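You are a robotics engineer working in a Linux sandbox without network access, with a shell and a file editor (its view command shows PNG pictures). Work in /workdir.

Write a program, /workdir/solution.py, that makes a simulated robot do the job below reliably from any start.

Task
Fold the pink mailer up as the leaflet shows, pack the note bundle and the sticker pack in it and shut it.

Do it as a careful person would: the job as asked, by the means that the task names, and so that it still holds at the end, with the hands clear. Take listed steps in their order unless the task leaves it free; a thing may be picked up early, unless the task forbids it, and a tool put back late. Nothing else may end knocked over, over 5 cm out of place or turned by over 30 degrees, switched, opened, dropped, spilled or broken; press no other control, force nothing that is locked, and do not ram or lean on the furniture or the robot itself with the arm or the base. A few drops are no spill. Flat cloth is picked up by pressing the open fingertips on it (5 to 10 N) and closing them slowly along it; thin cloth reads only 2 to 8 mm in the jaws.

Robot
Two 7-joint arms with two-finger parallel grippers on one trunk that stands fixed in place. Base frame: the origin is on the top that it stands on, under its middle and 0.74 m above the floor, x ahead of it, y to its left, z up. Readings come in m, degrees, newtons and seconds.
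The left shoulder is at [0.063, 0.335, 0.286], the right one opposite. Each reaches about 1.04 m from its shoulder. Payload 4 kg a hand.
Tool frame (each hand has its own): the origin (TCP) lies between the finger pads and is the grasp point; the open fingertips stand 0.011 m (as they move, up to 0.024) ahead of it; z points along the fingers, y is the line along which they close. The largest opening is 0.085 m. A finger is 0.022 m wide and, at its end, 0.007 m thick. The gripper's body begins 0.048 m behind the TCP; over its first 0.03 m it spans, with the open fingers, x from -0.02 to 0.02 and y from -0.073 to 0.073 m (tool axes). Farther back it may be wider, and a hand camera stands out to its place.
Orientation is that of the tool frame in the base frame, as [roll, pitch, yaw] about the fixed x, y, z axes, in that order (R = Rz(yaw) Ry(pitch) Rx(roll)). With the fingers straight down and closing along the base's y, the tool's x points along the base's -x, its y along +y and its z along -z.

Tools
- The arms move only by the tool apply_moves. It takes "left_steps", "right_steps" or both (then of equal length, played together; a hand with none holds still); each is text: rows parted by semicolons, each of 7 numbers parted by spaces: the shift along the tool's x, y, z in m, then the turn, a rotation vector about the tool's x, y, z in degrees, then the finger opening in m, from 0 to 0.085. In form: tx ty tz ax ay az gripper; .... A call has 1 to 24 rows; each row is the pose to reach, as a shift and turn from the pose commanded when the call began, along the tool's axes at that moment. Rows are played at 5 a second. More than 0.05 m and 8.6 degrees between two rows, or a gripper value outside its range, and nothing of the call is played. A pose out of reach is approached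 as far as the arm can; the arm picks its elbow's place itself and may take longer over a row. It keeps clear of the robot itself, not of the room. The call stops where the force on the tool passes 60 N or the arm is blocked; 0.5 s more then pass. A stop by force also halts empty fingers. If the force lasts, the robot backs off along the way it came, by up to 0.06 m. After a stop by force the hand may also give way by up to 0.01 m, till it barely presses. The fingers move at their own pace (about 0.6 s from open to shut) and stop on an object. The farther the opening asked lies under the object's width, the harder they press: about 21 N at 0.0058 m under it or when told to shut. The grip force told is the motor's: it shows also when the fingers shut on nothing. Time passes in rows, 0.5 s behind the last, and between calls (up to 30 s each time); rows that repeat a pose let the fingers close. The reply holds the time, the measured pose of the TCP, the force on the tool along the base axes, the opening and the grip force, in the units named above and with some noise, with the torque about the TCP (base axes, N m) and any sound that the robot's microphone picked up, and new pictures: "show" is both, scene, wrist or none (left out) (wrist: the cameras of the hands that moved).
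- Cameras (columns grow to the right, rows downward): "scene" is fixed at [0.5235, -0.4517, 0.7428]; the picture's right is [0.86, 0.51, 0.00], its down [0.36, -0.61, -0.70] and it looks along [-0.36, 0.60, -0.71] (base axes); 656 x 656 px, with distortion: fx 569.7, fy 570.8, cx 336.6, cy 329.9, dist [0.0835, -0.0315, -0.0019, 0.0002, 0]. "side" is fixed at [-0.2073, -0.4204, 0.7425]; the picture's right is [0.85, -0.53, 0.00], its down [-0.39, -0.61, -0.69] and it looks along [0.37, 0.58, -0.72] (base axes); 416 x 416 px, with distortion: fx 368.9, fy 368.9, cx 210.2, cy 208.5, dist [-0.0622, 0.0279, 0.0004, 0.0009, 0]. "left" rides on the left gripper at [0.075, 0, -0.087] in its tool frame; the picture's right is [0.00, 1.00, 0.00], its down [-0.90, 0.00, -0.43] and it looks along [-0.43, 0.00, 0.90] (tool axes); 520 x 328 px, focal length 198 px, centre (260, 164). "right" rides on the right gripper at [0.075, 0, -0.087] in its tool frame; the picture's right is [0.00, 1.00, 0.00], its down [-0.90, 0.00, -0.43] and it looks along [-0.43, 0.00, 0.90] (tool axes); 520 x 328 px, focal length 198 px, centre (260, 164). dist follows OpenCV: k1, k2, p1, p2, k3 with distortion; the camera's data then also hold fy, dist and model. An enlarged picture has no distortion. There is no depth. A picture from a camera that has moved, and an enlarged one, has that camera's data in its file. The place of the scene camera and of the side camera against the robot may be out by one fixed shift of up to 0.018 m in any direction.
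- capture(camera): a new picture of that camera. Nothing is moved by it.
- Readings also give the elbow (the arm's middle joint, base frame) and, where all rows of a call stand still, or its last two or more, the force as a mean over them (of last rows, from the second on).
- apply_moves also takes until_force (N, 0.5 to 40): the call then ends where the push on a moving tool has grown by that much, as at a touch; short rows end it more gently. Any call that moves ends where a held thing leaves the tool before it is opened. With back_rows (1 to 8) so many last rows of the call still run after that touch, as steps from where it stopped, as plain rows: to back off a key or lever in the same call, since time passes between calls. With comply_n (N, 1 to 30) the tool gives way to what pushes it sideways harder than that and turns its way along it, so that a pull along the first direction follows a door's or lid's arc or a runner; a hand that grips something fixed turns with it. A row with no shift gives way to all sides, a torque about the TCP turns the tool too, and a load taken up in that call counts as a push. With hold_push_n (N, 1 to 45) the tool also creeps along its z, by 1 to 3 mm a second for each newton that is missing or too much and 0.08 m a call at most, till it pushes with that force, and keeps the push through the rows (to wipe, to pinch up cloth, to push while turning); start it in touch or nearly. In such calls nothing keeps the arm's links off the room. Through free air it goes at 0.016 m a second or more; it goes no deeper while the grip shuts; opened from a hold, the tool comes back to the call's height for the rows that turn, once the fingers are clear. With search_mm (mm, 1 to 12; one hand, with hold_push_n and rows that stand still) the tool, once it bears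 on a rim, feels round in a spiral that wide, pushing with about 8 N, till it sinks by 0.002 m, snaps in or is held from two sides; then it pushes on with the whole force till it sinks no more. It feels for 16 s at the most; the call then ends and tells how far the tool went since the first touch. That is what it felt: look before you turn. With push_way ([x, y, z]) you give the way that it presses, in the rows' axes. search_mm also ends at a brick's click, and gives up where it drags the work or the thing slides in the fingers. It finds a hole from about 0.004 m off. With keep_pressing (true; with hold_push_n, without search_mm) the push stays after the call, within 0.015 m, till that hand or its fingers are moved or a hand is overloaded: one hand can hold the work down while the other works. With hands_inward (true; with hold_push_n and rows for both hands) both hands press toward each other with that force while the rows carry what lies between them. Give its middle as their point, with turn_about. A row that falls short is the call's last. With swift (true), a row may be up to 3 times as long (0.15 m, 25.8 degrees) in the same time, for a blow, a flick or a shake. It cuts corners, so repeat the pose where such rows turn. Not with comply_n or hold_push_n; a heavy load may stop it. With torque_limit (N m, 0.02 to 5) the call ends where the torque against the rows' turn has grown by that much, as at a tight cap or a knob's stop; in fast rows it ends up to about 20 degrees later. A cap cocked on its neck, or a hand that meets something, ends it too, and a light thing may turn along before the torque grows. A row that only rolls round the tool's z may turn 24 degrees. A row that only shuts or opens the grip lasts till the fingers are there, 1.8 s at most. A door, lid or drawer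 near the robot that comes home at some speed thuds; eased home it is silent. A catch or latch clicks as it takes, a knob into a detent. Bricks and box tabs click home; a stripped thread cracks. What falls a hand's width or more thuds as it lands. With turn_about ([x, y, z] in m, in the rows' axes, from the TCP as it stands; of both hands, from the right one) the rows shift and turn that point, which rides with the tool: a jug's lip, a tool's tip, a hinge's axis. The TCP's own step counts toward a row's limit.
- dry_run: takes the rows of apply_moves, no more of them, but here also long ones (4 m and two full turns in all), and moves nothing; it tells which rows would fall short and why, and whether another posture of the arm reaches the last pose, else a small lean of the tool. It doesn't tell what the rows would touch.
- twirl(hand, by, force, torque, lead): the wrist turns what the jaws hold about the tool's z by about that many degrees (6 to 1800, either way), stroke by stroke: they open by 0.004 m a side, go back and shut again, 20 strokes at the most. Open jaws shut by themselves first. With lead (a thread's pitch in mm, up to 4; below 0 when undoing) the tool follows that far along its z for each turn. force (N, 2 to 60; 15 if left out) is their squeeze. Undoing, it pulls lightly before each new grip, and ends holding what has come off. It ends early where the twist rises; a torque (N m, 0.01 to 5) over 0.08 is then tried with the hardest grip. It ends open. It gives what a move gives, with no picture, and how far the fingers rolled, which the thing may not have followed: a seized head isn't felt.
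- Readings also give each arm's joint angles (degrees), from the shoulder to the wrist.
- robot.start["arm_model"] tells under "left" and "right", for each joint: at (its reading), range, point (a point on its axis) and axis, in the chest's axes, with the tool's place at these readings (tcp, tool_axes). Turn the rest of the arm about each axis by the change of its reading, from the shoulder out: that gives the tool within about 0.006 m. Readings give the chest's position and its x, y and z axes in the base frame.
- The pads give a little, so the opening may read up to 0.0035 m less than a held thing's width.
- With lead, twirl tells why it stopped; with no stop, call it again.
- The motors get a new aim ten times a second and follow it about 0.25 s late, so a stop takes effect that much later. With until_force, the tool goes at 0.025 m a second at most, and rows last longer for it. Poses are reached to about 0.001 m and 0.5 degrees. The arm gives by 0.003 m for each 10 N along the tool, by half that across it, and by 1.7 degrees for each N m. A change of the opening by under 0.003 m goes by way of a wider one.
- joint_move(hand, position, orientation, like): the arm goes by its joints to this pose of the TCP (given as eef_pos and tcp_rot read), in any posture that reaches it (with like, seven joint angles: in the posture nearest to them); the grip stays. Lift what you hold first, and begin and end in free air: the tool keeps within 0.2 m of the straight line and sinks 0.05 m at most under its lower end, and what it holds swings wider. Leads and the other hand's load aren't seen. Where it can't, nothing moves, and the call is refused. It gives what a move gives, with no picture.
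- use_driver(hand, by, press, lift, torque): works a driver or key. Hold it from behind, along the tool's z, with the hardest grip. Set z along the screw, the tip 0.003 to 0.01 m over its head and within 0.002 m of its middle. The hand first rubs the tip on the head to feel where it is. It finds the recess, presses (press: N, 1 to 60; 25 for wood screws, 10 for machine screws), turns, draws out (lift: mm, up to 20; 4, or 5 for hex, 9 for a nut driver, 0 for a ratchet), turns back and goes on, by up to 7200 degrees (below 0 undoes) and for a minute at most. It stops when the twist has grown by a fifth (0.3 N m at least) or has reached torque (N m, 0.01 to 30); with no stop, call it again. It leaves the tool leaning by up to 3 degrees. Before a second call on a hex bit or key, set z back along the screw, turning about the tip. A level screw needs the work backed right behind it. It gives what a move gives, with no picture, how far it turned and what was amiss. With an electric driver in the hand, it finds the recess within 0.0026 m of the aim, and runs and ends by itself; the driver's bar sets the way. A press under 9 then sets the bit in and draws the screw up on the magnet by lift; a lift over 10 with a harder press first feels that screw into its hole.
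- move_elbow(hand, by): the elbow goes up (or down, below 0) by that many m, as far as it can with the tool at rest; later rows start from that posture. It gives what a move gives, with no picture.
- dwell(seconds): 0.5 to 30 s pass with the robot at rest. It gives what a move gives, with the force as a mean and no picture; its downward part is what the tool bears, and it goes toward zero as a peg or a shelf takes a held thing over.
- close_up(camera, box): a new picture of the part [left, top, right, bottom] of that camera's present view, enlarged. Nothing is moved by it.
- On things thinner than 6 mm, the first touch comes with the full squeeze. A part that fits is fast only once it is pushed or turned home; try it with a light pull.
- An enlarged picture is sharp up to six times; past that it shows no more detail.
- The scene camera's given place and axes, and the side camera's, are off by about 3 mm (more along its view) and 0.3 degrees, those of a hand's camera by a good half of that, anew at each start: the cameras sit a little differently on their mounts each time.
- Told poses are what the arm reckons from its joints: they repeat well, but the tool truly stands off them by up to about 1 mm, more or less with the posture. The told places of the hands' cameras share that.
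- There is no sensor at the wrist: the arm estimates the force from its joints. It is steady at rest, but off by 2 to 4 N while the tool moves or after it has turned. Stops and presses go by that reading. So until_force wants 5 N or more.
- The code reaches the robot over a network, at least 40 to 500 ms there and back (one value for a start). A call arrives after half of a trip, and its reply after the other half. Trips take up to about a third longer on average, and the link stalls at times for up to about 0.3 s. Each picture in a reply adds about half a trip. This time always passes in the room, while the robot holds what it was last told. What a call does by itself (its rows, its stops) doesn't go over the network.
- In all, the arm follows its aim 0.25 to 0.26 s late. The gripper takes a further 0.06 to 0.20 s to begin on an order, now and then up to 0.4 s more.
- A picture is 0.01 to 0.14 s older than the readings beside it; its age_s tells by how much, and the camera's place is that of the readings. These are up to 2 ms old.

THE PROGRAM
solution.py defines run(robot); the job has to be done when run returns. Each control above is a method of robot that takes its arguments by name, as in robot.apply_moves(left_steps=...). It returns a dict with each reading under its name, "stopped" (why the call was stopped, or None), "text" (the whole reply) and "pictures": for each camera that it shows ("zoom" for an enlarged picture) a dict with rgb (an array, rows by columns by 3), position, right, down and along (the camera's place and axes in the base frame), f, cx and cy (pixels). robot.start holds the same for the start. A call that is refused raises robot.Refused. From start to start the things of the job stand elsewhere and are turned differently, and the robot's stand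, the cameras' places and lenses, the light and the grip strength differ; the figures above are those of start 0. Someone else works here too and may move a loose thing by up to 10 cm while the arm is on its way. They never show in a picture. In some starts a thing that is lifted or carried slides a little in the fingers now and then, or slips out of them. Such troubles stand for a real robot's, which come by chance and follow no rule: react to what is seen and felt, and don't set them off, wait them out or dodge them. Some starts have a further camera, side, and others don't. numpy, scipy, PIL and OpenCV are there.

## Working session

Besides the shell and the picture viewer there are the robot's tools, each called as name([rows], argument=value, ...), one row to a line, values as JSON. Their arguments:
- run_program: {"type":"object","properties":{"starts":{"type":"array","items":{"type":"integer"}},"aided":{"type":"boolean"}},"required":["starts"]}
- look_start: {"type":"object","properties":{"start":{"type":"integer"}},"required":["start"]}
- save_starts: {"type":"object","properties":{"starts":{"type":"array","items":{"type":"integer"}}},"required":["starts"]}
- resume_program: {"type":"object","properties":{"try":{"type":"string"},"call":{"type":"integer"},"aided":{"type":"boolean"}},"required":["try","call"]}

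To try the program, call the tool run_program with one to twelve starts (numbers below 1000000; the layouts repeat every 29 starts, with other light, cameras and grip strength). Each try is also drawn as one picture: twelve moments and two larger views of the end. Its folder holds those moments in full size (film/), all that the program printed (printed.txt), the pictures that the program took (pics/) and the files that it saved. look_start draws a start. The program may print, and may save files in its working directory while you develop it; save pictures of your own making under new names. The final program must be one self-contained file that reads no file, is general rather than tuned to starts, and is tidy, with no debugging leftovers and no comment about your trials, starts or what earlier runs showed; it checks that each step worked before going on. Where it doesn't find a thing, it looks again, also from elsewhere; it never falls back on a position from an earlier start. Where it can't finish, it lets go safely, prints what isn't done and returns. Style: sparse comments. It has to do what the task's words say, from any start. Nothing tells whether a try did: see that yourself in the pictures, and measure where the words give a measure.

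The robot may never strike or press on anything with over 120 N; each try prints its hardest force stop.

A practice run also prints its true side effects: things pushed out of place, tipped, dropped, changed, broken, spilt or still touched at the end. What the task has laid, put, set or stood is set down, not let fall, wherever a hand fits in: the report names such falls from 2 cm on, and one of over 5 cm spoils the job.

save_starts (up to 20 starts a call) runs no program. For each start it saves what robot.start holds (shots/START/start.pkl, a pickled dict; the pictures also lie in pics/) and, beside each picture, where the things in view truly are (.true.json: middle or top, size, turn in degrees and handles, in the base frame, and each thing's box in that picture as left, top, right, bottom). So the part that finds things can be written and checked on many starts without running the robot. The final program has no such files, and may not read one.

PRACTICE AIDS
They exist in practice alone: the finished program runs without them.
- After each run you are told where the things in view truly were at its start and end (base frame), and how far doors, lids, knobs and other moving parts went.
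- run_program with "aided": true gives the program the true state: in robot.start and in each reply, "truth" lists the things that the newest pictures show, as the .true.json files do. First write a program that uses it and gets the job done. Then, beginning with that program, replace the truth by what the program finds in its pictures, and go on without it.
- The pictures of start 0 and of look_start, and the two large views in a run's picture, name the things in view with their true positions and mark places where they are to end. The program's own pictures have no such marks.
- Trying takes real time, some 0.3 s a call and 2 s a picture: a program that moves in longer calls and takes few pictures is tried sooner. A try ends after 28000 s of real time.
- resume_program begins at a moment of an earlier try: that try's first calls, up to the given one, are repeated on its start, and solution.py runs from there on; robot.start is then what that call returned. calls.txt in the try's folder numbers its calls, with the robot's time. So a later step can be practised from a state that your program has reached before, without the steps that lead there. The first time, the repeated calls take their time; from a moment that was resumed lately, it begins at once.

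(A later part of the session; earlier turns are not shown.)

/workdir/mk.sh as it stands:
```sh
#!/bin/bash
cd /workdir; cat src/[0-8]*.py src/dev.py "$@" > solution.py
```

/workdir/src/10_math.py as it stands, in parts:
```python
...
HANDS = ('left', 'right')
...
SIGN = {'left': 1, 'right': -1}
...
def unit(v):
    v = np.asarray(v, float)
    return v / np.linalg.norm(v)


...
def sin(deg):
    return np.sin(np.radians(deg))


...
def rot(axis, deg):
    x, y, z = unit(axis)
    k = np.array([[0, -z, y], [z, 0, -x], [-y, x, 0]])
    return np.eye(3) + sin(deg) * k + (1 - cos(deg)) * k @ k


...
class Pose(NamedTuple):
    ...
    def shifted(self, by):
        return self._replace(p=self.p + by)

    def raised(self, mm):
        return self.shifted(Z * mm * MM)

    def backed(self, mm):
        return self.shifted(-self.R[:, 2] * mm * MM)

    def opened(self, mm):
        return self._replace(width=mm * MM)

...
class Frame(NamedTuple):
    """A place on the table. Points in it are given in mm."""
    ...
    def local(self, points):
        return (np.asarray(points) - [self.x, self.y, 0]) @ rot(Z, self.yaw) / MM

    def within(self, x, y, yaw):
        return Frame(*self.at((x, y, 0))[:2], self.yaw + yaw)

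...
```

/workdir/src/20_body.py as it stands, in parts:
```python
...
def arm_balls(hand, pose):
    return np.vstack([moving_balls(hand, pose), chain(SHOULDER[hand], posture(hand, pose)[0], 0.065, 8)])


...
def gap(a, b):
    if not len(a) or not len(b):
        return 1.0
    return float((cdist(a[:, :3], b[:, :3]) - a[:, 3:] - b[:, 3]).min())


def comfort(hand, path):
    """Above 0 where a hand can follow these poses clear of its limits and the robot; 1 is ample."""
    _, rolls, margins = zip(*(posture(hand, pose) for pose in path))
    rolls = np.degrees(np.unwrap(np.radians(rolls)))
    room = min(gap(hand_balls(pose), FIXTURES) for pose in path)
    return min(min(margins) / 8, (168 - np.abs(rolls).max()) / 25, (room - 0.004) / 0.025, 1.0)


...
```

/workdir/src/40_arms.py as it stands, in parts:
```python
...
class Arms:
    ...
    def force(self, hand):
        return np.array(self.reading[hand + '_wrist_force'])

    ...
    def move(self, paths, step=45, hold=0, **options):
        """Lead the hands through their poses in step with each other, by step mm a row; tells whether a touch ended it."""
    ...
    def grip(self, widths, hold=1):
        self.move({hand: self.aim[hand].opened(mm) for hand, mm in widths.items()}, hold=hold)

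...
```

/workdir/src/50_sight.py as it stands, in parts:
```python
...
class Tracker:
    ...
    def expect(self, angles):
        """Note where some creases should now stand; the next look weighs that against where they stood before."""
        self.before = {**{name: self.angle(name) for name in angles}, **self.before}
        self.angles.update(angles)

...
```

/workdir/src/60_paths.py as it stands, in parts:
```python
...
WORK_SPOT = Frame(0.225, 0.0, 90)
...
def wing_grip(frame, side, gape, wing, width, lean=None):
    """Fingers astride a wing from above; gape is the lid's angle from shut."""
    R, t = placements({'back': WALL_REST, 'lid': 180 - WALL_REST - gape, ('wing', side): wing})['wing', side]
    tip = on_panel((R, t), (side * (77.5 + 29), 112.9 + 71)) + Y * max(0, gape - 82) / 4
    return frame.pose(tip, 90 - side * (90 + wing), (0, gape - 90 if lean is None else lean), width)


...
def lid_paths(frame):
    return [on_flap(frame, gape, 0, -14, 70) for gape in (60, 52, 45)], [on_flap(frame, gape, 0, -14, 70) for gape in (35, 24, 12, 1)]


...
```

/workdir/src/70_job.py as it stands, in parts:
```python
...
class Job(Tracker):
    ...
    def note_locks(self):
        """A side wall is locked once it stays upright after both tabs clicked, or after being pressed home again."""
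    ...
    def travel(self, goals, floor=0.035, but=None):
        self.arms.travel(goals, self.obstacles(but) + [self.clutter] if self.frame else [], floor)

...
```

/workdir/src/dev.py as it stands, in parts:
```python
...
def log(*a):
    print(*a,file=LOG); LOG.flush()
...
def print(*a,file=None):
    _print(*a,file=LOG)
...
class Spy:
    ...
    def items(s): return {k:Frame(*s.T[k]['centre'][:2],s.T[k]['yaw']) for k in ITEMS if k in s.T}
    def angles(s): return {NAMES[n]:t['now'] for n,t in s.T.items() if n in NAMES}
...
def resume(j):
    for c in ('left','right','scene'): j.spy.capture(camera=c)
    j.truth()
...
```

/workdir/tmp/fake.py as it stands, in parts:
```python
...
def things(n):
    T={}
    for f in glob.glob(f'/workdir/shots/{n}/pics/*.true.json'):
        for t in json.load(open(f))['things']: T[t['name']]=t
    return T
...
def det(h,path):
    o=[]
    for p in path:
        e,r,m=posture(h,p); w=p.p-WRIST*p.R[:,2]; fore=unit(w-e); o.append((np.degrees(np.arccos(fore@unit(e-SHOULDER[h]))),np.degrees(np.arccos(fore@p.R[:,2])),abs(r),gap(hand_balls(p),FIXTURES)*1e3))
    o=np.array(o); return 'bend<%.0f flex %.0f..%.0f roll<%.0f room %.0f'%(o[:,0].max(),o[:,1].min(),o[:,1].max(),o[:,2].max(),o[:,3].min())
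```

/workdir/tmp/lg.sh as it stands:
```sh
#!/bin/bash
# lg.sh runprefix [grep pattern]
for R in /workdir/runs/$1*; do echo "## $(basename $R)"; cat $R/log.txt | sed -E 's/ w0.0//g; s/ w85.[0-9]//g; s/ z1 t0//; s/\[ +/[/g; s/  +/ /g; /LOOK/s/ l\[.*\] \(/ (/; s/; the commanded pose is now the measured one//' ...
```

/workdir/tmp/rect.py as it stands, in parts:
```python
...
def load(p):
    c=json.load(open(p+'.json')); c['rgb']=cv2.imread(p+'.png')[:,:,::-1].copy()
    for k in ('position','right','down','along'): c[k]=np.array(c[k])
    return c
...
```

```bash
cd /workdir && cat exp/l1.py; grep -n "^25[0-9] " runs/077_start103/calls.txt | cut -c1-90
```

```text
N0=140; FINE=1
def main(j):
    resume(j); arms=j.arms; f=Frame(0.2245,0.0015,90.2); side=1; hand='left'
    f=Frame(0.2232,0.0014,90.1); TAB(j,1,'start')
    arms.move({hand:astride(f,side,86.8,14,7)},step=8,hold=3); TAB(j,1,'poised')
    for z in (-2,-4,-6,-8,-10):
        arms.move({hand:astride(f,side,86.8,z,7)},step=4,hold=1); TAB(j,1,z)
        if arms.clicks>=2: break
250:250 568.4 s apply_moves
251:251 572.2 s apply_moves
252:252 573.9 s joint_move
253:253 574.2 s capture
254:254 574.6 s capture
255:255 575.0 s capture
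256:256 578.0 s apply_moves
257:257 578.3 s capture
258:258 578.8 s capture
259:259 579.2 s capture
```

```bash
cd /workdir && cat > exp/s1.py <<'E'
N0=255
def IT(j,tag):
    f=j.spy.frame(); m=j.spy.T['pink mailer']; a=j.spy.angles()
    log(j.spy.n+N0,tag,'(%.1f %.1f %.1f z%.0f t%s)'%(f.x*1e3,f.y*1e3,f.yaw,m['centre'][2]*1e3,m['tilt']),'lid %.0f back %.0f'%(a['lid'],a['back']),*[k[0]+'?'*(k not in j.spy.now)+str(f.local((p.x,p.y,0))[:2].round(1)) for k,p in j.spy.items().items()],*[(j.arms.force(h)@rot(Z,f.yaw)).round().astype(int) for h in HANDS])
def main(j):
    resume(j); j.clutter=np.zeros((0,4)); j.note_locks(); self=j
    def both(*stages):
        return {hand: [wing_grip(frame.within(0, 20 * np.clip((82 - stage[0]) / 38, 0, 1), 0), SIGN[hand], *stage) for stage in stages] for hand in HANDS}
    arms, frame, gape = self.arms, self.frame.within(-0.6,-2.3,0.2), self.gape(); IT(j,'start')
    self.travel({hand: poses[0].raised(45) for hand, poses in both((gape, 0, 64, -8)).items()})
    arms.move(both((gape, 0, 64, -8), (gape, 0, 24, -8))); IT(j,'astride')
    arms.move(both(*[(g, 0, width, -8) for g, width in np.linspace((gape, 17), (82, 0), 4)]), step=5, hold=2); IT(j,'upright')
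    arms.move(both(*[(82, wing, 0) for wing in range(8, 49, 8)])); IT(j,'w48')
    arms.move(both(*[(82, wing, 0) for wing in range(56, 97, 8)])); IT(j,'w96')
    G=np.linspace(80, 44, 8)
    for i in range(0,8,2):
        arms.move(both(*[(g, 92, 0) for g in G[i:i+2]])); IT(j,'g%.0f'%G[i+1])
    def leave_wing(hand):
        arms.grip({hand: 28}); IT(j,'open')
        out = arms.aim[hand].shifted(0.04 * (Z - arms.aim[hand].R[:, 2]) / 1.85)
        arms.move({hand: [out, out.shifted(Y * 0.075 * SIGN[hand])]}, step=20); IT(j,'out')
    self.frame = frame.within(0, 20, 0)
    self.expect({'lid': 48, 'flap': 16, ('wing', 1): 88, ('wing', -1): 88})
    hold, press = lid_paths(self.frame)
    leave_wing('right')
    self.travel({'right': hold[0]})
    arms.move({'right': hold}, step=8); IT(j,'top')
    leave_wing('left')
    for p in press: arms.move({'right': p}, step=6); IT(j,'press')
    arms.move({'right': press[-1].raised(40)}, step=10); IT(j,'end')
E
./mk.sh exp/s1.py
```

```text
(no output)
```

resume_program(try="077_start103", call=255, aided=true)

```text
start 103: the program ran to its end; ended at 576 s after 3 calls; force stops 0; side effects: none; picture: runs/078_start103/film.png
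truly, at the start (base frame, m): pink mailer middle [0.128, -0.114, 0.001], turned -101.0 degrees; note bundle middle [0.21, 0.207, 0.009], turned 96.0 degrees; pink mailer inside top [0.132, -0.115, 0.002], turned -101.0 degrees; sticker pack middle [0.234, -0.424, 0.009], turned -81.0 degrees; leaflet middle [0.504, -0.172, 0.133], turned -92.0 degrees; pink mailer left lid wing middle [0.314, -0.051, 0.001], turned to 0.0 degrees (shut 90.0, open 0.0); pink mailer tuck flap middle [0.371, -0.163, 0.001], turned to -0.0 degrees (shut 90.0, open 0.0); pink mailer lid middle [0.293, -0.147, 0.001], turned to -0.0 degrees (shut 90.0, open 0.0); pink mailer left back ear middle [0.23, -0.025, 0.001], turned to 0.0 degrees (shut 90.0, open 0.0); pink mailer back wall middle [0.211, -0.131, 0.001], turned to -0.0 degrees (shut 90.0, open 0.0); pink mailer left outer wall middle [0.15, -0.002, 0.001], turned to -0.0 degrees (shut 90.0, open 0.0); pink mailer right lid wing middle [0.275, -0.244, 0.001], turned to 0.0 degrees (shut 90.0, open 0.0); pink mailer left wall top middle [0.157, 0.028, 0.001], turned to 0.0 degrees (shut 90.0, open 0.0); pink mailer left inner wall middle [0.162, 0.058, 0.001], turned to 0.0 degrees (shut 90.0, open 0.0); pink mailer right back ear middle [0.188, -0.236, 0.001], turned to 0.0 degrees (shut 90.0, open 0.0)
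truly, at the end (base frame, m): pink mailer middle [0.223, -0.003, 0.001], turned 89.0 degrees; note bundle middle [0.221, 0.033, 0.011], turned 179.0 degrees; pink mailer inside top [0.219, -0.003, 0.002], turned 89.0 degrees; sticker pack middle [0.221, -0.038, 0.011], turned -176.0 degrees; pink mailer left wall top middle [0.221, -0.087, 0.058], turned to 88.2 degrees (shut 90.0, open 0.0); pink mailer right wall top middle [0.225, 0.081, 0.058], turned to 93.0 degrees (shut 90.0, open 0.0); pink mailer right lid wing middle [0.143, 0.098, 0.107], turned to 0.1 degrees (shut 90.0, open 0.0); pink mailer left lid wing middle [0.138, -0.1, 0.107], turned to 0.1 degrees (shut 90.0, open 0.0); pink mailer left front ear middle [0.255, -0.088, 0.03], turned to 89.5 degrees (shut 90.0, open 0.0); pink mailer right front ear middle [0.259, 0.08, 0.03], turned to 89.5 degrees (shut 90.0, open 0.0); pink mailer left outer wall middle [0.221, -0.089, 0.03], turned to 89.5 degrees (shut 90.0, open 0.0); pink mailer right outer wall middle [0.225, 0.083, 0.03], turned to 89.5 degrees (shut 90.0, open 0.0); pink mailer left inner wall middle [0.221, -0.084, 0.03], turned to 91.1 degrees (shut 90.0, open 0.0); pink mailer right inner wall middle [0.225, 0.078, 0.03], turned to 86.2 degrees (shut 90.0, open 0.0); pink mailer left back ear middle [0.19, -0.086, 0.028], turned to 89.5 degrees (shut 90.0, open 0.0); pink mailer right back ear middle [0.194, 0.081, 0.028], turned to 89.5 degrees (shut 90.0, open 0.0)
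truly, parts that move: pink mailer left lid wing turns from 90 (shut) to 0 (open) degrees: 0 at the start, 0 to 0.2 on the way, 0.1 at the end; pink mailer tuck flap turns from 90 (shut) to 0 (open) degrees: -0 at the start, -0 to 46.7 on the way, 19.6 at the end; pink mailer lid turns from 90 (shut) to 0 (open) degrees: -0 at the start, -58.9 to 14.2 on the way, -30.5 at the end; pink mailer left back ear turns from 90 (shut) to 0 (open) degrees: 0 at the start, -21.9 to 152.5 on the way, 89.5 at the end; pink mailer back wall turns from 90 (shut) to 0 (open) degrees: -0 at the start, -0 to 146.9 on the way, 90.9 at the end; pink mailer left outer wall turns from 90 (shut) to 0 (open) degrees: -0 at the start, -0 to 90.5 on the way, 89.5 at the end; pink mailer right lid wing turns from 90 (shut) to 0 (open) degrees: 0 at the start, 0 to 0.2 on the way, 0.1 at the end; pink mailer left wall top turns from 90 (shut) to 0 (open) degrees: 0 at the start, 0 to 89.1 on the way, 88.2 at the end
```

```bash
cd /workdir && tail -5 runs/078_start103/log.txt
```

```text
  File "solution.py", line 1753, in IT
    log(j.spy.n+N0,tag,'(%.1f %.1f %.1f z%.0f t%s)'%(f.x*1e3,f.y*1e3,f.yaw,m['centre'][2]*1e3,m['tilt']),'lid %.0f back %.0f'%(a['lid'],a['back']),*[k[0]+'?'*(k not in j.spy.now)+str(f.local((p.x,p.y,0))[:2].round(1)) for k,p in j.spy.items().items()],*[(j.arms.force(h)@rot(Z,f.yaw)).round().astype(int) for h in HANDS])
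                                                                                                                               ~^^^^^^^
KeyError: 'lid'
```

```bash
cd /workdir && python3 - <<'E'
s=open('exp/s1.py').read()
s=s.replace("(a['lid'],a['back'])","(a.get('lid',0),a.get('back',0))").replace("j.note_locks(); self=j","j.angles.update({'front':90,'back':90,'lid':-30,'flap':20}); j.note_locks(); self=j")
open('exp/s1.py','w').write(s)
E
./mk.sh exp/s1.py
```

```text
(no output)
```

resume_program(try="077_start103", call=255, aided=true)

```text
start 103: the program ran to its end; ended at 614 s after 23 calls; force stops 0; side effects: wj mailer lid is still touched; picture: runs/079_start103/film.png
truly, at the start (base frame, m): pink mailer middle [0.128, -0.114, 0.001], turned -101.0 degrees; note bundle middle [0.21, 0.207, 0.009], turned 96.0 degrees; pink mailer inside top [0.132, -0.115, 0.002], turned -101.0 degrees; sticker pack middle [0.234, -0.424, 0.009], turned -81.0 degrees; leaflet middle [0.504, -0.172, 0.133], turned -92.0 degrees; pink mailer left lid wing middle [0.314, -0.051, 0.001], turned to 0.0 degrees (shut 90.0, open 0.0); pink mailer tuck flap middle [0.371, -0.163, 0.001], turned to -0.0 degrees (shut 90.0, open 0.0); pink mailer lid middle [0.293, -0.147, 0.001], turned to -0.0 degrees (shut 90.0, open 0.0); pink mailer left back ear middle [0.23, -0.025, 0.001], turned to 0.0 degrees (shut 90.0, open 0.0); pink mailer back wall middle [0.211, -0.131, 0.001], turned to -0.0 degrees (shut 90.0, open 0.0); pink mailer left outer wall middle [0.15, -0.002, 0.001], turned to -0.0 degrees (shut 90.0, open 0.0); pink mailer right lid wing middle [0.275, -0.244, 0.001], turned to 0.0 degrees (shut 90.0, open 0.0); pink mailer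 left wall top middle [0.157, 0.028, 0.001], turned to 0.0 degrees (shut 90.0, open 0.0); pink mailer left inner wall middle [0.162, 0.058, 0.001], turned to 0.0 degrees (shut 90.0, open 0.0); pink mailer right back ear middle [0.188, -0.236, 0.001], turned to 0.0 degrees (shut 90.0, open 0.0)
truly, at the end (base frame, m): pink mailer middle [0.215, -0.007, 0.001], turned 96.0 degrees; note bundle middle [0.223, 0.03, 0.011], turned -174.0 degrees; pink mailer inside top [0.211, -0.008, 0.002], turned 96.0 degrees; sticker pack middle [0.232, -0.04, 0.011], turned -168.0 degrees; pink mailer lid middle [0.21, -0.008, 0.081], turned to 64.3 degrees (shut 90.0, open 0.0); pink mailer tuck flap middle [0.284, 0.001, 0.11], turned to 8.6 degrees (shut 90.0, open 0.0); pink mailer left lid wing middle [0.229, -0.084, 0.062], turned to 88.2 degrees (shut 90.0, open 0.0); pink mailer left wall top middle [0.224, -0.09, 0.058], turned to 88.0 degrees (shut 90.0, open 0.0); pink mailer back wall middle [0.16, -0.013, 0.03], turned to 91.2 degrees (shut 90.0, open 0.0); pink mailer left inner wall middle [0.224, -0.088, 0.03], turned to 91.3 degrees (shut 90.0, open 0.0); pink mailer left outer wall middle [0.225, -0.093, 0.03], turned to 89.5 degrees (shut 90.0, open 0.0); pink mailer front wall middle [0.273, -0.001, 0.029], turned to 85.7 degrees (shut 90.0, open 0.0); pink mailer right lid wing middle [0.212, 0.071, 0.062], turned to 88.2 degrees (shut 90.0, open 0.0); pink mailer left front ear middle [0.258, -0.087, 0.03], turned to 89.5 degrees (shut 90.0, open 0.0); pink mailer right wall top middle [0.206, 0.076, 0.058], turned to 92.9 degrees (shut 90.0, open 0.0); pink mailer right outer wall middle [0.205, 0.078, 0.03], turned to 89.5 degrees (shut 90.0, open 0.0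)
truly, parts that move: pink mailer left lid wing turns from 90 (shut) to 0 (open) degrees: 0 at the start, -0.1 to 96.8 on the way, 88.2 at the end; pink mailer tuck flap turns from 90 (shut) to 0 (open) degrees: -0 at the start, -0 to 19.6 on the way, 8.6 at the end; pink mailer lid turns from 90 (shut) to 0 (open) degrees: -0 at the start, -30.5 to 88 on the way, 64.3 at the end; pink mailer left back ear turns from 90 (shut) to 0 (open) degrees: 0 at the start, 0 to 0 on the way, 0 at the end; pink mailer back wall turns from 90 (shut) to 0 (open) degrees: -0 at the start, -0 to 91.2 on the way, 91.2 at the end; pink mailer left outer wall turns from 90 (shut) to 0 (open) degrees: -0 at the start, -0 to 89.5 on the way, 89.5 at the end; pink mailer right lid wing turns from 90 (shut) to 0 (open) degrees: 0 at the start, 0 to 95.5 on the way, 88.2 at the end; pink mailer left wall top turns from 90 (shut) to 0 (open) degrees: 0 at the start, 0 to 88.2 on the way, 88 at the end
```

```bash
cd /workdir && tmp/lg.sh $(ls -t runs | head -1) .
```

```text
## 079_start103
258 start (223.0 -3.0 88.7) lid -30 back 0 n[35.9 2.8] s[-35. 1.2] [1 0 1] [2 3 -1]
260 astride (223.0 -3.1 88.7) lid -30 back 91 n[36. 2.8] s[-35. 1.2] [1 1 2] [2 4 0]
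261 upright (224.7 -2.7 89.0) lid 7 back 91 n[35.9 -10.7] s[-34.1 -12.9] [1 0 0] [1 5 2]
262 w48 (225.0 -3.0 88.0) lid 7 back 91 n[35.4 -10.8] s[-34.6 -12.2] [1 1 -1] [1 4 0]
263 w96 (224.0 -5.0 88.0) lid 7 back 91 n[36.4 -11.7] s[-34.6 -13.2] [3 -1 0] [0 3 0]
264 g75 (220.0 -4.0 88.0) lid 14 back 91 n[35.4 -11.8] s[-34.6 -13.2] [0 0 1] [1 4 3]
265 g65 (215.7 -5.0 87.7) lid 25 back 91 n[36.5 -11.9] s[-34.5 -13.7] [1 0 2] [1 5 0]
266 g54 (210.0 -4.0 88.0) lid 35 back 91 n[35.4 -11.8] s[-34.5 -14.2] [0 0 3] [2 4 0]
267 g44 (205.0 -4.0 88.0 z2 t0) lid 45 back 91 n[35.4 -11.8] s[-34.5 -14.2] [1 -1 1] [0 2 2]
268 open (205.0 -4.0 88.0) lid 45 back 91 n[35.4 -11.8] s[-34.5 -14.2] [1 0 2] [2 3 0]
269 out (203.0 -5.9 86.7 z3 t1) lid 45 back 91 n[35.7 -11.9] s[-35.3 -14. ] [2 -1 2] [3 3 -1]
271 top (205.0 -4.9 88.0 z2 t0) lid 45 back 91 n[35.3 -11.8] s[-34.6 -13.2] [0 -2 1] [3 2 1]
272 open (205.0 -4.9 88.0) lid 44 back 91 n[35.3 -11.8] s[-35.6 -14.3] [2 -2 -1] [1 3 1]
273 out (211.9 -5.4 95.4) lid 41 back 91 n[36.5 -11.6] s[-34.9 -12.8] [1 -1 -1] [3 3 0]
274 press (214.0 -6.4 96.7) lid 50 back 91 n[36.2 -12.3] s[-35.3 -13. ] [1 -2 -2] [2 4 1]
275 press (214.7 -7.0 96.2) lid 62 back 91 n[35.9 -11.3] s[-34.6 -12.6] [1 -1 -2] [4 5 2]
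276 press (215.1 -7.0 96.4) lid 75 back 91 n[35.9 -12. ] s[-34.7 -13.1] [1 -1 -2] [3 5 3]
277 press (215.1 -7.0 96.4) lid 88 back 91 n[35.9 -12. ] s[-34.7 -13.1] [1 -1 -2] [3 3 3]
278 end (215.1 -7.0 96.4) lid 64 back 91 n[35.9 -12. ] s[-34.7 -13.1] [1 -1 -2] [1 2 1]
```

```bash
cd /workdir; cd tmp && cat > t12.py <<'E'
exec(open('/workdir/tmp/fake.py').read())
for g in (119,125,95):
  for lean in (-8,0,8,14,20,25,29,35):
    o=[]
    for f in (WORK_SPOT,Frame(0.215,0.008,93)):
      P={h:wing_grip(f,SIGN[h],g,0,24,lean) for h in HANDS}
      o.append('%.2f %s hh%.0f'%(min(comfort(h,[p,p.opened(64),p.opened(64).backed(45)]) for h,p in P.items()),det('left',[P['left'],P['left'].opened(64).backed(45)]),1e3*gap(*(arm_balls(h,p) for h,p in P.items()))))
    print(g,lean,*o,sep=' | ')
E
python3 t12.py; cd ..; W=250 tmp/lg.sh 0[67] ' astride ' | grep -o 'lid=[-0-9]*' | sort | uniq -c; python3 -c "
import pickle
s=pickle.load(open('/workdir/shots/0/start.pkl','rb'))
print([j['range'] for j in s['arm_model']['left']['joints']] if 'joints' in s['arm_model']['left'] else s['arm_model']['left'].keys())"
```

```text
119 | -8 | 0.87 bend<135 flex 41..52 roll<146 room 78 hh93 | 0.66 bend<136 flex 40..51 roll<152 room 68 hh93
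119 | 0 | 0.17 bend<137 flex 37..49 roll<164 room 72 hh93 | -0.09 bend<138 flex 37..49 roll<170 room 62 hh93
119 | 8 | -0.32 bend<139 flex 36..48 roll<176 room 64 hh93 | -0.39 bend<139 flex 37..49 roll<169 room 58 hh93
119 | 14 | 0.29 bend<139 flex 37..49 roll<161 room 60 hh93 | 0.23 bend<139 flex 39..50 roll<155 room 57 hh93
119 | 20 | 0.54 bend<140 flex 40..51 roll<147 room 58 hh93 | 0.50 bend<139 flex 42..53 roll<142 room 54 hh93
119 | 25 | 0.54 bend<140 flex 43..54 roll<137 room 46 hh93 | 0.49 bend<138 flex 45..56 roll<133 room 33 hh93
119 | 29 | 0.58 bend<139 flex 46..56 roll<130 room 32 hh93 | 0.51 bend<137 flex 48..58 roll<127 room 20 hh93
119 | 35 | 0.67 bend<139 flex 49..59 roll<121 room 23 hh93 | 0.37 bend<136 flex 52..61 roll<120 room 13 hh93
125 | -8 | 0.82 bend<136 flex 40..51 roll<148 room 74 hh93 | 0.60 bend<137 flex 38..50 roll<153 room 65 hh93
125 | 0 | 0.10 bend<138 flex 36..48 roll<166 room 69 hh93 | -0.17 bend<139 flex 36..48 roll<172 room 60 hh93
125 | 8 | -0.23 bend<139 flex 35..47 roll<174 room 62 hh93 | -0.30 bend<139 flex 36..48 roll<167 room 57 hh93
125 | 14 | 0.38 bend<140 flex 37..48 roll<158 room 59 hh93 | 0.32 bend<139 flex 38..50 roll<153 room 58 hh93
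125 | 20 | 0.52 bend<140 flex 40..51 roll<145 room 58 hh93 | 0.48 bend<139 flex 42..53 roll<140 room 48 hh93
125 | 25 | 0.55 bend<140 flex 43..53 roll<135 room 41 hh93 | 0.49 bend<138 flex 45..55 roll<132 room 28 hh93
125 | 29 | 0.60 bend<139 flex 45..56 roll<129 room 29 hh93 | 0.53 bend<137 flex 48..58 roll<126 room 18 hh93
125 | 35 | 0.72 bend<138 flex 49..59 roll<120 room 23 hh93 | 0.39 bend<136 flex 52..61 roll<119 room 14 hh93
95 | -8 | 1.00 bend<131 flex 44..55 roll<141 room 99 hh93 | 0.90 bend<133 flex 43..54 roll<145 room 83 hh93
95 | 0 | 0.48 bend<134 flex 40..51 roll<156 room 89 hh93 | 0.24 bend<136 flex 39..51 roll<162 room 75 hh93
95 | 8 | -0.35 bend<137 flex 37..49 roll<177 room 77 hh93 | -0.41 bend<138 flex 38..50 roll<178 room 66 hh93
95 | 14 | -0.06 bend<138 flex 38..49 roll<170 room 69 hh93 | -0.14 bend<139 flex 39..51 roll<163 room 61 hh93
95 | 20 | 0.53 bend<140 flex 40..51 roll<155 room 63 hh93 | 0.47 bend<139 flex 42..53 roll<149 room 58 hh93
95 | 25 | 0.48 bend<140 flex 42..53 roll<144 room 60 hh93 | 0.44 bend<139 flex 44..55 roll<139 room 56 hh93
95 | 29 | 0.44 bend<140 flex 45..55 roll<136 room 51 hh93 | 0.40 bend<139 flex 47..57 roll<132 room 38 hh93
95 | 35 | 0.44 bend<140 flex 48..58 roll<126 room 32 hh93 | 0.37 bend<139 flex 51..60 roll<123 room 20 hh93
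      1 lid=-20
      1 lid=-21
      1 lid=-23
      1 lid=-24
      4 lid=-30
     14 lid=-31
     12 lid=-32
      1 lid=-33
dict_keys(['at', 'range', 'point', 'axis', 'slides', 'tcp', 'tool_axes'])
```

```bash
cd /workdir && python3 - <<'E'
s=open('exp/s1.py').read()
a=s.index("    arms.move(both(*[(g, 0, width, -8)"); b=s.index("    def leave_wing")
s=s[:a]+'''    for w in (20,16):
        arms.move(both((gape, 0, w, -8))); IT(j,'w%d'%w)
    for k in (0,1,2):
        arms.move(both(*[(gape - a, 0, w, -8 - a) for a in np.linspace(15*k,15*k+15,4)[1:]]), step=8); IT(j,'bow')
    arms.move(both(*[(g, 0, w, l) for g,l in np.linspace((gape-45,-53),(84,-7),8)]), step=8); IT(j,'back')
    arms.move(both((84,0,0,-7)),hold=2); IT(j,'shut')
    arms.move(both(*[(82, wing, 0) for wing in range(8, 97, 8)], *[(g, 92, 0) for g in np.linspace(80, 44, 8)])); IT(j,'lowered')
'''+s[b:]
open('exp/s2.py','w').write(s)
E
./mk.sh exp/s2.py
```

```text
(no output)
```

resume_program(try="077_start103", call=255, aided=true)

```text
start 103: the program ran to its end; ended at 620 s after 25 calls; force stops 0; side effects: none; picture: runs/080_start103/film.png
truly, at the start (base frame, m): pink mailer middle [0.128, -0.114, 0.001], turned -101.0 degrees; note bundle middle [0.21, 0.207, 0.009], turned 96.0 degrees; pink mailer inside top [0.132, -0.115, 0.002], turned -101.0 degrees; sticker pack middle [0.234, -0.424, 0.009], turned -81.0 degrees; leaflet middle [0.504, -0.172, 0.133], turned -92.0 degrees; pink mailer left lid wing middle [0.314, -0.051, 0.001], turned to 0.0 degrees (shut 90.0, open 0.0); pink mailer tuck flap middle [0.371, -0.163, 0.001], turned to -0.0 degrees (shut 90.0, open 0.0); pink mailer lid middle [0.293, -0.147, 0.001], turned to -0.0 degrees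 (shut 90.0, open 0.0); pink mailer left back ear middle [0.23, -0.025, 0.001], turned to 0.0 degrees (shut 90.0, open 0.0); pink mailer back wall middle [0.211, -0.131, 0.001], turned to -0.0 degrees (shut 90.0, open 0.0); pink mailer left outer wall middle [0.15, -0.002, 0.001], turned to -0.0 degrees (shut 90.0, open 0.0); pink mailer right lid wing middle [0.275, -0.244, 0.001], turned to 0.0 degrees (shut 90.0, open 0.0); pink mailer left wall top middle [0.157, 0.028, 0.001], turned to 0.0 degrees (shut 90.0, open 0.0); pink mailer left inner wall middle [0.162, 0.058, 0.001], turned to 0.0 degrees (shut 90.0, open 0.0); pink mailer right back ear middle [0.188, -0.236, 0.001], turned to 0.0 degrees (shut 90.0, open 0.0)
truly, at the end (base frame, m): pink mailer middle [0.215, -0.005, 0.001], turned 98.0 degrees; note bundle middle [0.208, 0.03, 0.011], turned -172.0 degrees; pink mailer inside top [0.211, -0.005, 0.002], turned 98.0 degrees; sticker pack middle [0.22, -0.04, 0.011], turned -167.0 degrees; pink mailer lid middle [0.211, -0.005, 0.081], turned to 64.3 degrees (shut 90.0, open 0.0); pink mailer tuck flap middle [0.284, 0.005, 0.109], turned to 11.2 degrees (shut 90.0, open 0.0); pink mailer left lid wing middle [0.232, -0.081, 0.062], turned to 88.2 degrees (shut 90.0, open 0.0); pink mailer left wall top middle [0.228, -0.088, 0.058], turned to 88.0 degrees (shut 90.0, open 0.0); pink mailer back wall middle [0.161, -0.013, 0.03], turned to 91.3 degrees (shut 90.0, open 0.0); pink mailer left inner wall middle [0.227, -0.085, 0.03], turned to 91.3 degrees (shut 90.0, open 0.0); pink mailer left outer wall middle [0.228, -0.09, 0.03], turned to 89.5 degrees (shut 90.0, open 0.0); pink mailer right lid wing middle [0.209, 0.073, 0.062], turned to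 88.2 degrees (shut 90.0, open 0.0); pink mailer front wall middle [0.273, 0.004, 0.029], turned to 85.7 degrees (shut 90.0, open 0.0); pink mailer right wall top middle [0.203, 0.078, 0.058], turned to 92.9 degrees (shut 90.0, open 0.0); pink mailer left front ear middle [0.261, -0.083, 0.03], turned to 89.5 degrees (shut 90.0, open 0.0); pink mailer right outer wall middle [0.203, 0.08, 0.03], turned to 89.5 degrees (shut 90.0, open 0.0)
truly, parts that move: pink mailer left lid wing turns from 90 (shut) to 0 (open) degrees: 0 at the start, -4.3 to 91.5 on the way, 88.2 at the end; pink mailer tuck flap turns from 90 (shut) to 0 (open) degrees: -0 at the start, -0 to 19.6 on the way, 11.2 at the end; pink mailer lid turns from 90 (shut) to 0 (open) degrees: -0 at the start, -30.5 to 86.6 on the way, 64.3 at the end; pink mailer left back ear turns from 90 (shut) to 0 (open) degrees: 0 at the start, 0 to 0 on the way, 0 at the end; pink mailer back wall turns from 90 (shut) to 0 (open) degrees: -0 at the start, -0 to 91.4 on the way, 91.3 at the end; pink mailer left outer wall turns from 90 (shut) to 0 (open) degrees: -0 at the start, -0 to 89.5 on the way, 89.5 at the end; pink mailer right lid wing turns from 90 (shut) to 0 (open) degrees: 0 at the start, -7.7 to 92.1 on the way, 88.2 at the end; pink mailer left wall top turns from 90 (shut) to 0 (open) degrees: 0 at the start, 0 to 88.2 on the way, 88 at the end
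```

```bash
cd /workdir && tmp/lg.sh $(ls -t runs | head -1) .
```

```text
## 080_start103
258 start (223.0 -3.0 88.7) lid -30 back 0 n[35.9 2.8] s[-35. 1.2] [1 0 1] [2 3 -1]
260 astride (223.0 -3.1 88.7) lid -30 back 91 n[36. 2.8] s[-35. 1.2] [0 1 2] [2 4 0]
261 w20 (223.0 -3.1 88.7) lid -30 back 91 n[36. 2.8] s[-35. 1.2] [0 1 2] [2 4 0]
262 w16 (223.0 -3.3 88.7) lid -28 back 91 n[35.3 2.8] s[-34.7 1.2] [0 0 4] [2 3 1]
263 bow (222.0 -3.0 88.7) lid -12 back 91 n[35.9 2.8] s[-35. 1.2] [0 1 7] [3 3 6]
264 bow (222.0 -3.0 88.7 z2 t1) lid 7 back 91 n[35.9 2.8] s[-35. 1.2] [0 -1 3] [2 2 3]
 >> 10 ['stopped in row 4 (right hand): the held thing left the tool']
266 bow (217.3 -4.0 89.0) lid 22 back 91 n[35. 2.9] s[-35. 0.7] [-1 1 2] [2 3 4]
267 back (218.0 -4.0 88.7) lid 4 back 91 n[34.9 2.8] s[-35. 1.2] [2 0 1] [4 3 1]
268 shut (221.7 -4.0 89.0) lid 6 back 91 n[34.9 4.3] s[-35. 2.1] [2 1 1] [2 3 2]
269 lowered (203.7 -3.0 89.0) lid 45 back 91 n[35. 2.3] s[-36. 0.] [0 0 -1] [4 1 4]
270 open (203.7 -3.0 89.0) lid 44 back 91 n[35. 2.3] s[-36. 0.] [0 0 -1] [4 4 1]
271 out (199.3 -8.3 86.3 z5 t3) lid 44 back 91 n[36.3 1.6] s[-34.7 0. ] [0 1 0] [3 4 0]
273 top (203.2 -4.4 88.7 z2 t0) lid 44 back 91 n[35.4 2.1] s[-35.6 0.4] [-1 0 -1] [2 4 1]
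274 open (203.0 -3.7 88.6) lid 44 back 91 n[35.6 1.9] s[-35.3 0.1] [0 0 -2] [1 5 1]
275 out (214.4 -4.0 98.3) lid 38 back 91 n[35.7 2.2] s[-36.3 0.6] [1 0 -1] [2 4 0]
276 press (215.2 -5.0 98.3) lid 48 back 91 n[35.7 2. ] s[-35.3 0.3] [1 0 -1] [2 4 1]
277 press (215.4 -5.1 98.3) lid 60 back 91 n[35.8 2.2] s[-35.2 0.5] [1 0 -1] [4 3 1]
278 press (215.4 -5.1 98.3) lid 74 back 91 n[35.8 2.2] s[-35.2 0.5] [1 0 -1] [3 3 2]
279 press (215.4 -5.1 98.3) lid 87 back 91 n[35.8 2.2] s[-35.2 0.5] [1 0 -1] [3 3 3]
280 end (215.4 -5.1 98.3) lid 64 back 91 n[35.8 2.2] s[-35.2 0.5] [1 0 -1] [2 3 0]
```

```bash
cd /workdir && python3 - <<'E'
s=open('exp/s2.py').read()
s=s.replace("0.04 * (Z - arms.aim[hand].R[:, 2]) / 1.85","0.039 * unit(0.3 * Z - arms.aim[hand].R[:, 2])")
a=s.index("    for w in (20,16)"); b=s.index("    arms.move(both(*[(82, wing")
s=s[:a]+'''    w=2+24*sin(gape-82)
    arms.move(both(*[(g, 0, w, l) for g,l in [*np.linspace((gape,-8),(74,gape/-2+11),8),*np.linspace((74,gape/-2+11),(85,-7),8)[1:]]]), step=8); IT(j,'back')
    arms.move(both((85,0,0,-7)),hold=2); IT(j,'shut')
'''+s[b:]
open('exp/s3.py','w').write(s)
E
./mk.sh exp/s3.py
```

```text
(no output)
```

resume_program(try="077_start103", call=255, aided=true)

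```text
start 103: the program ran to its end; ended at 614 s after 20 calls; force stops 0; side effects: none; picture: runs/081_start103/film.png
truly, at the start (base frame, m): pink mailer middle [0.128, -0.114, 0.001], turned -101.0 degrees; note bundle middle [0.21, 0.207, 0.009], turned 96.0 degrees; pink mailer inside top [0.132, -0.115, 0.002], turned -101.0 degrees; sticker pack middle [0.234, -0.424, 0.009], turned -81.0 degrees; leaflet middle [0.504, -0.172, 0.133], turned -92.0 degrees; pink mailer left lid wing middle [0.314, -0.051, 0.001], turned to 0.0 degrees (shut 90.0, open 0.0); pink mailer tuck flap middle [0.371, -0.163, 0.001], turned to -0.0 degrees (shut 90.0, open 0.0); pink mailer lid middle [0.293, -0.147, 0.001], turned to -0.0 degrees (shut 90.0, open 0.0); pink mailer left back ear middle [0.23, -0.025, 0.001], turned to 0.0 degrees (shut 90.0, open 0.0); pink mailer back wall middle [0.211, -0.131, 0.001], turned to -0.0 degrees (shut 90.0, open 0.0); pink mailer left outer wall middle [0.15, -0.002, 0.001], turned to -0.0 degrees (shut 90.0, open 0.0); pink mailer right lid wing middle [0.275, -0.244, 0.001], turned to 0.0 degrees (shut 90.0, open 0.0); pink mailer left wall top middle [0.157, 0.028, 0.001], turned to 0.0 degrees (shut 90.0, open 0.0); pink mailer left inner wall middle [0.162, 0.058, 0.001], turned to 0.0 degrees (shut 90.0, open 0.0); pink mailer right back ear middle [0.188, -0.236, 0.001], turned to 0.0 degrees (shut 90.0, open 0.0)
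truly, at the end (base frame, m): pink mailer middle [0.207, -0.005, 0.001], turned 90.0 degrees; note bundle middle [0.21, 0.031, 0.011], turned 180.0 degrees; pink mailer inside top [0.203, -0.005, 0.002], turned 90.0 degrees; sticker pack middle [0.209, -0.04, 0.011], turned -175.0 degrees; pink mailer lid middle [0.203, -0.005, 0.078], turned to 67.0 degrees (shut 90.0, open 0.0); pink mailer tuck flap middle [0.279, -0.004, 0.102], turned to 15.1 degrees (shut 90.0, open 0.0); pink mailer left lid wing middle [0.213, -0.083, 0.059], turned to 88.3 degrees (shut 90.0, open 0.0); pink mailer left wall top middle [0.207, -0.088, 0.058], turned to 88.0 degrees (shut 90.0, open 0.0); pink mailer left inner wall middle [0.207, -0.085, 0.03], turned to 91.3 degrees (shut 90.0, open 0.0); pink mailer front wall middle [0.265, -0.004, 0.029], turned to 85.7 degrees (shut 90.0, open 0.0); pink mailer left outer wall middle [0.207, -0.091, 0.03], turned to 89.5 degrees (shut 90.0, open 0.0); pink mailer left front ear middle [0.241, -0.088, 0.03], turned to 89.5 degrees (shut 90.0, open 0.0); pink mailer back wall middle [0.151, -0.005, 0.03], turned to 91.2 degrees (shut 90.0, open 0.0); pink mailer right lid wing middle [0.212, 0.074, 0.059], turned to 88.3 degrees (shut 90.0, open 0.0); pink mailer right wall top middle [0.207, 0.079, 0.058], turned to 92.9 degrees (shut 90.0, open 0.0); pink mailer right outer wall middle [0.207, 0.081, 0.03], turned to 89.5 degrees (shut 90.0, open 0.0)
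truly, parts that move: pink mailer left lid wing turns from 90 (shut) to 0 (open) degrees: 0 at the start, -0.2 to 92.1 on the way, 88.3 at the end; pink mailer tuck flap turns from 90 (shut) to 0 (open) degrees: -0 at the start, -0 to 19.6 on the way, 15.1 at the end; pink mailer lid turns from 90 (shut) to 0 (open) degrees: -0 at the start, -30.5 to 87.6 on the way, 67 at the end; pink mailer left back ear turns from 90 (shut) to 0 (open) degrees: 0 at the start, 0 to 0 on the way, 0 at the end; pink mailer back wall turns from 90 (shut) to 0 (open) degrees: -0 at the start, -0 to 91.2 on the way, 91.2 at the end; pink mailer left outer wall turns from 90 (shut) to 0 (open) degrees: -0 at the start, -0 to 89.5 on the way, 89.5 at the end; pink mailer right lid wing turns from 90 (shut) to 0 (open) degrees: 0 at the start, -0.4 to 91.7 on the way, 88.3 at the end; pink mailer left wall top turns from 90 (shut) to 0 (open) degrees: 0 at the start, 0 to 88.2 on the way, 88 at the end
```

```bash
cd /workdir && tmp/lg.sh $(ls -t runs | head -1) .; cd tmp; python3 - <<'E'
exec(open('/workdir/tmp/fake.py').read())
for n in (0,3,6,16):
    t=things(n)['leaflet']; print(n,t['centre'],t['size'],t['yaw'])
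print(sorted(round(things(n)['leaflet']['centre'][0],3) for n in range(29)))
print(sorted(round(things(n)['leaflet']['yaw']) for n in range(29)))
E
```

```text
## 081_start103
258 start (223.0 -3.0 88.7) lid -30 back 0 n[35.9 2.8] s[-35. 1.2] [1 0 1] [2 3 -1]
260 astride (223.0 -3.1 88.7) lid -30 back 91 n[36. 2.8] s[-35. 1.2] [0 1 2] [2 4 0]
 >> 6 ['stopped in row 10 (left hand): the held thing left the tool']
262 back (225.0 -3.3 88.7) lid 4 back 91 n[35.3 1.8] s[-34.7 2.2] [1 0 1] [2 3 0]
263 shut (221.0 -3.3 88.7) lid 6 back 91 n[35.4 -1.2] s[-35.7 -0.8] [1 0 0] [1 4 0]
264 lowered (203.0 -3.3 88.7) lid 45 back 91 n[35.4 -3.2] s[-35.6 -2.8] [-1 -1 1] [4 3 1]
265 open (203.0 -3.0 88.7) lid 45 back 91 n[35.1 -3.2] s[-34.9 -2.8] [1 -1 1] [2 2 1]
266 out (201.8 -4.7 87.7 z2 t1) lid 45 back 91 n[35.9 -3.8] s[-35.2 -2.7] [1 -2 3] [3 4 -1]
268 top (203.0 -3.7 88.6) lid 45 back 91 n[35.8 -3.1] s[-35.3 -2.9] [0 -2 1] [3 5 1]
269 open (203.0 -3.4 88.6) lid 45 back 91 n[35.5 -3.1] s[-35.5 -2.9] [2 -3 -1] [1 5 2]
270 out (203.0 -3.4 89.4) lid 45 back 91 n[35.4 -3.6] s[-35.6 -2.4] [-1 -1 1] [3 4 0]
271 press (204.0 -4.1 90.0) lid 54 back 91 n[36.1 -3. ] s[-34.9 -2. ] [0 -1 0] [1 4 2]
272 press (206.0 -4.3 90.6) lid 64 back 91 n[35.3 -3.3] s[-35.7 -2.6] [0 -1 0] [4 4 2]
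273 press (207.0 -4.8 90.0) lid 76 back 91 n[35.8 -3. ] s[-35.2 -2. ] [0 -1 0] [2 3 1]
274 press (206.9 -4.6 90.3) lid 88 back 91 n[35.6 -3.3] s[-35.4 -1.9] [0 -1 0] [2 4 1]
275 end (206.9 -4.6 90.3) lid 67 back 91 n[35.6 -3.3] s[-35.4 -1.9] [0 -1 0] [1 4 -2]Traceback (most recent call last):
  File "<stdin>", line 3, in <module>
KeyError: 'leaflet'
```

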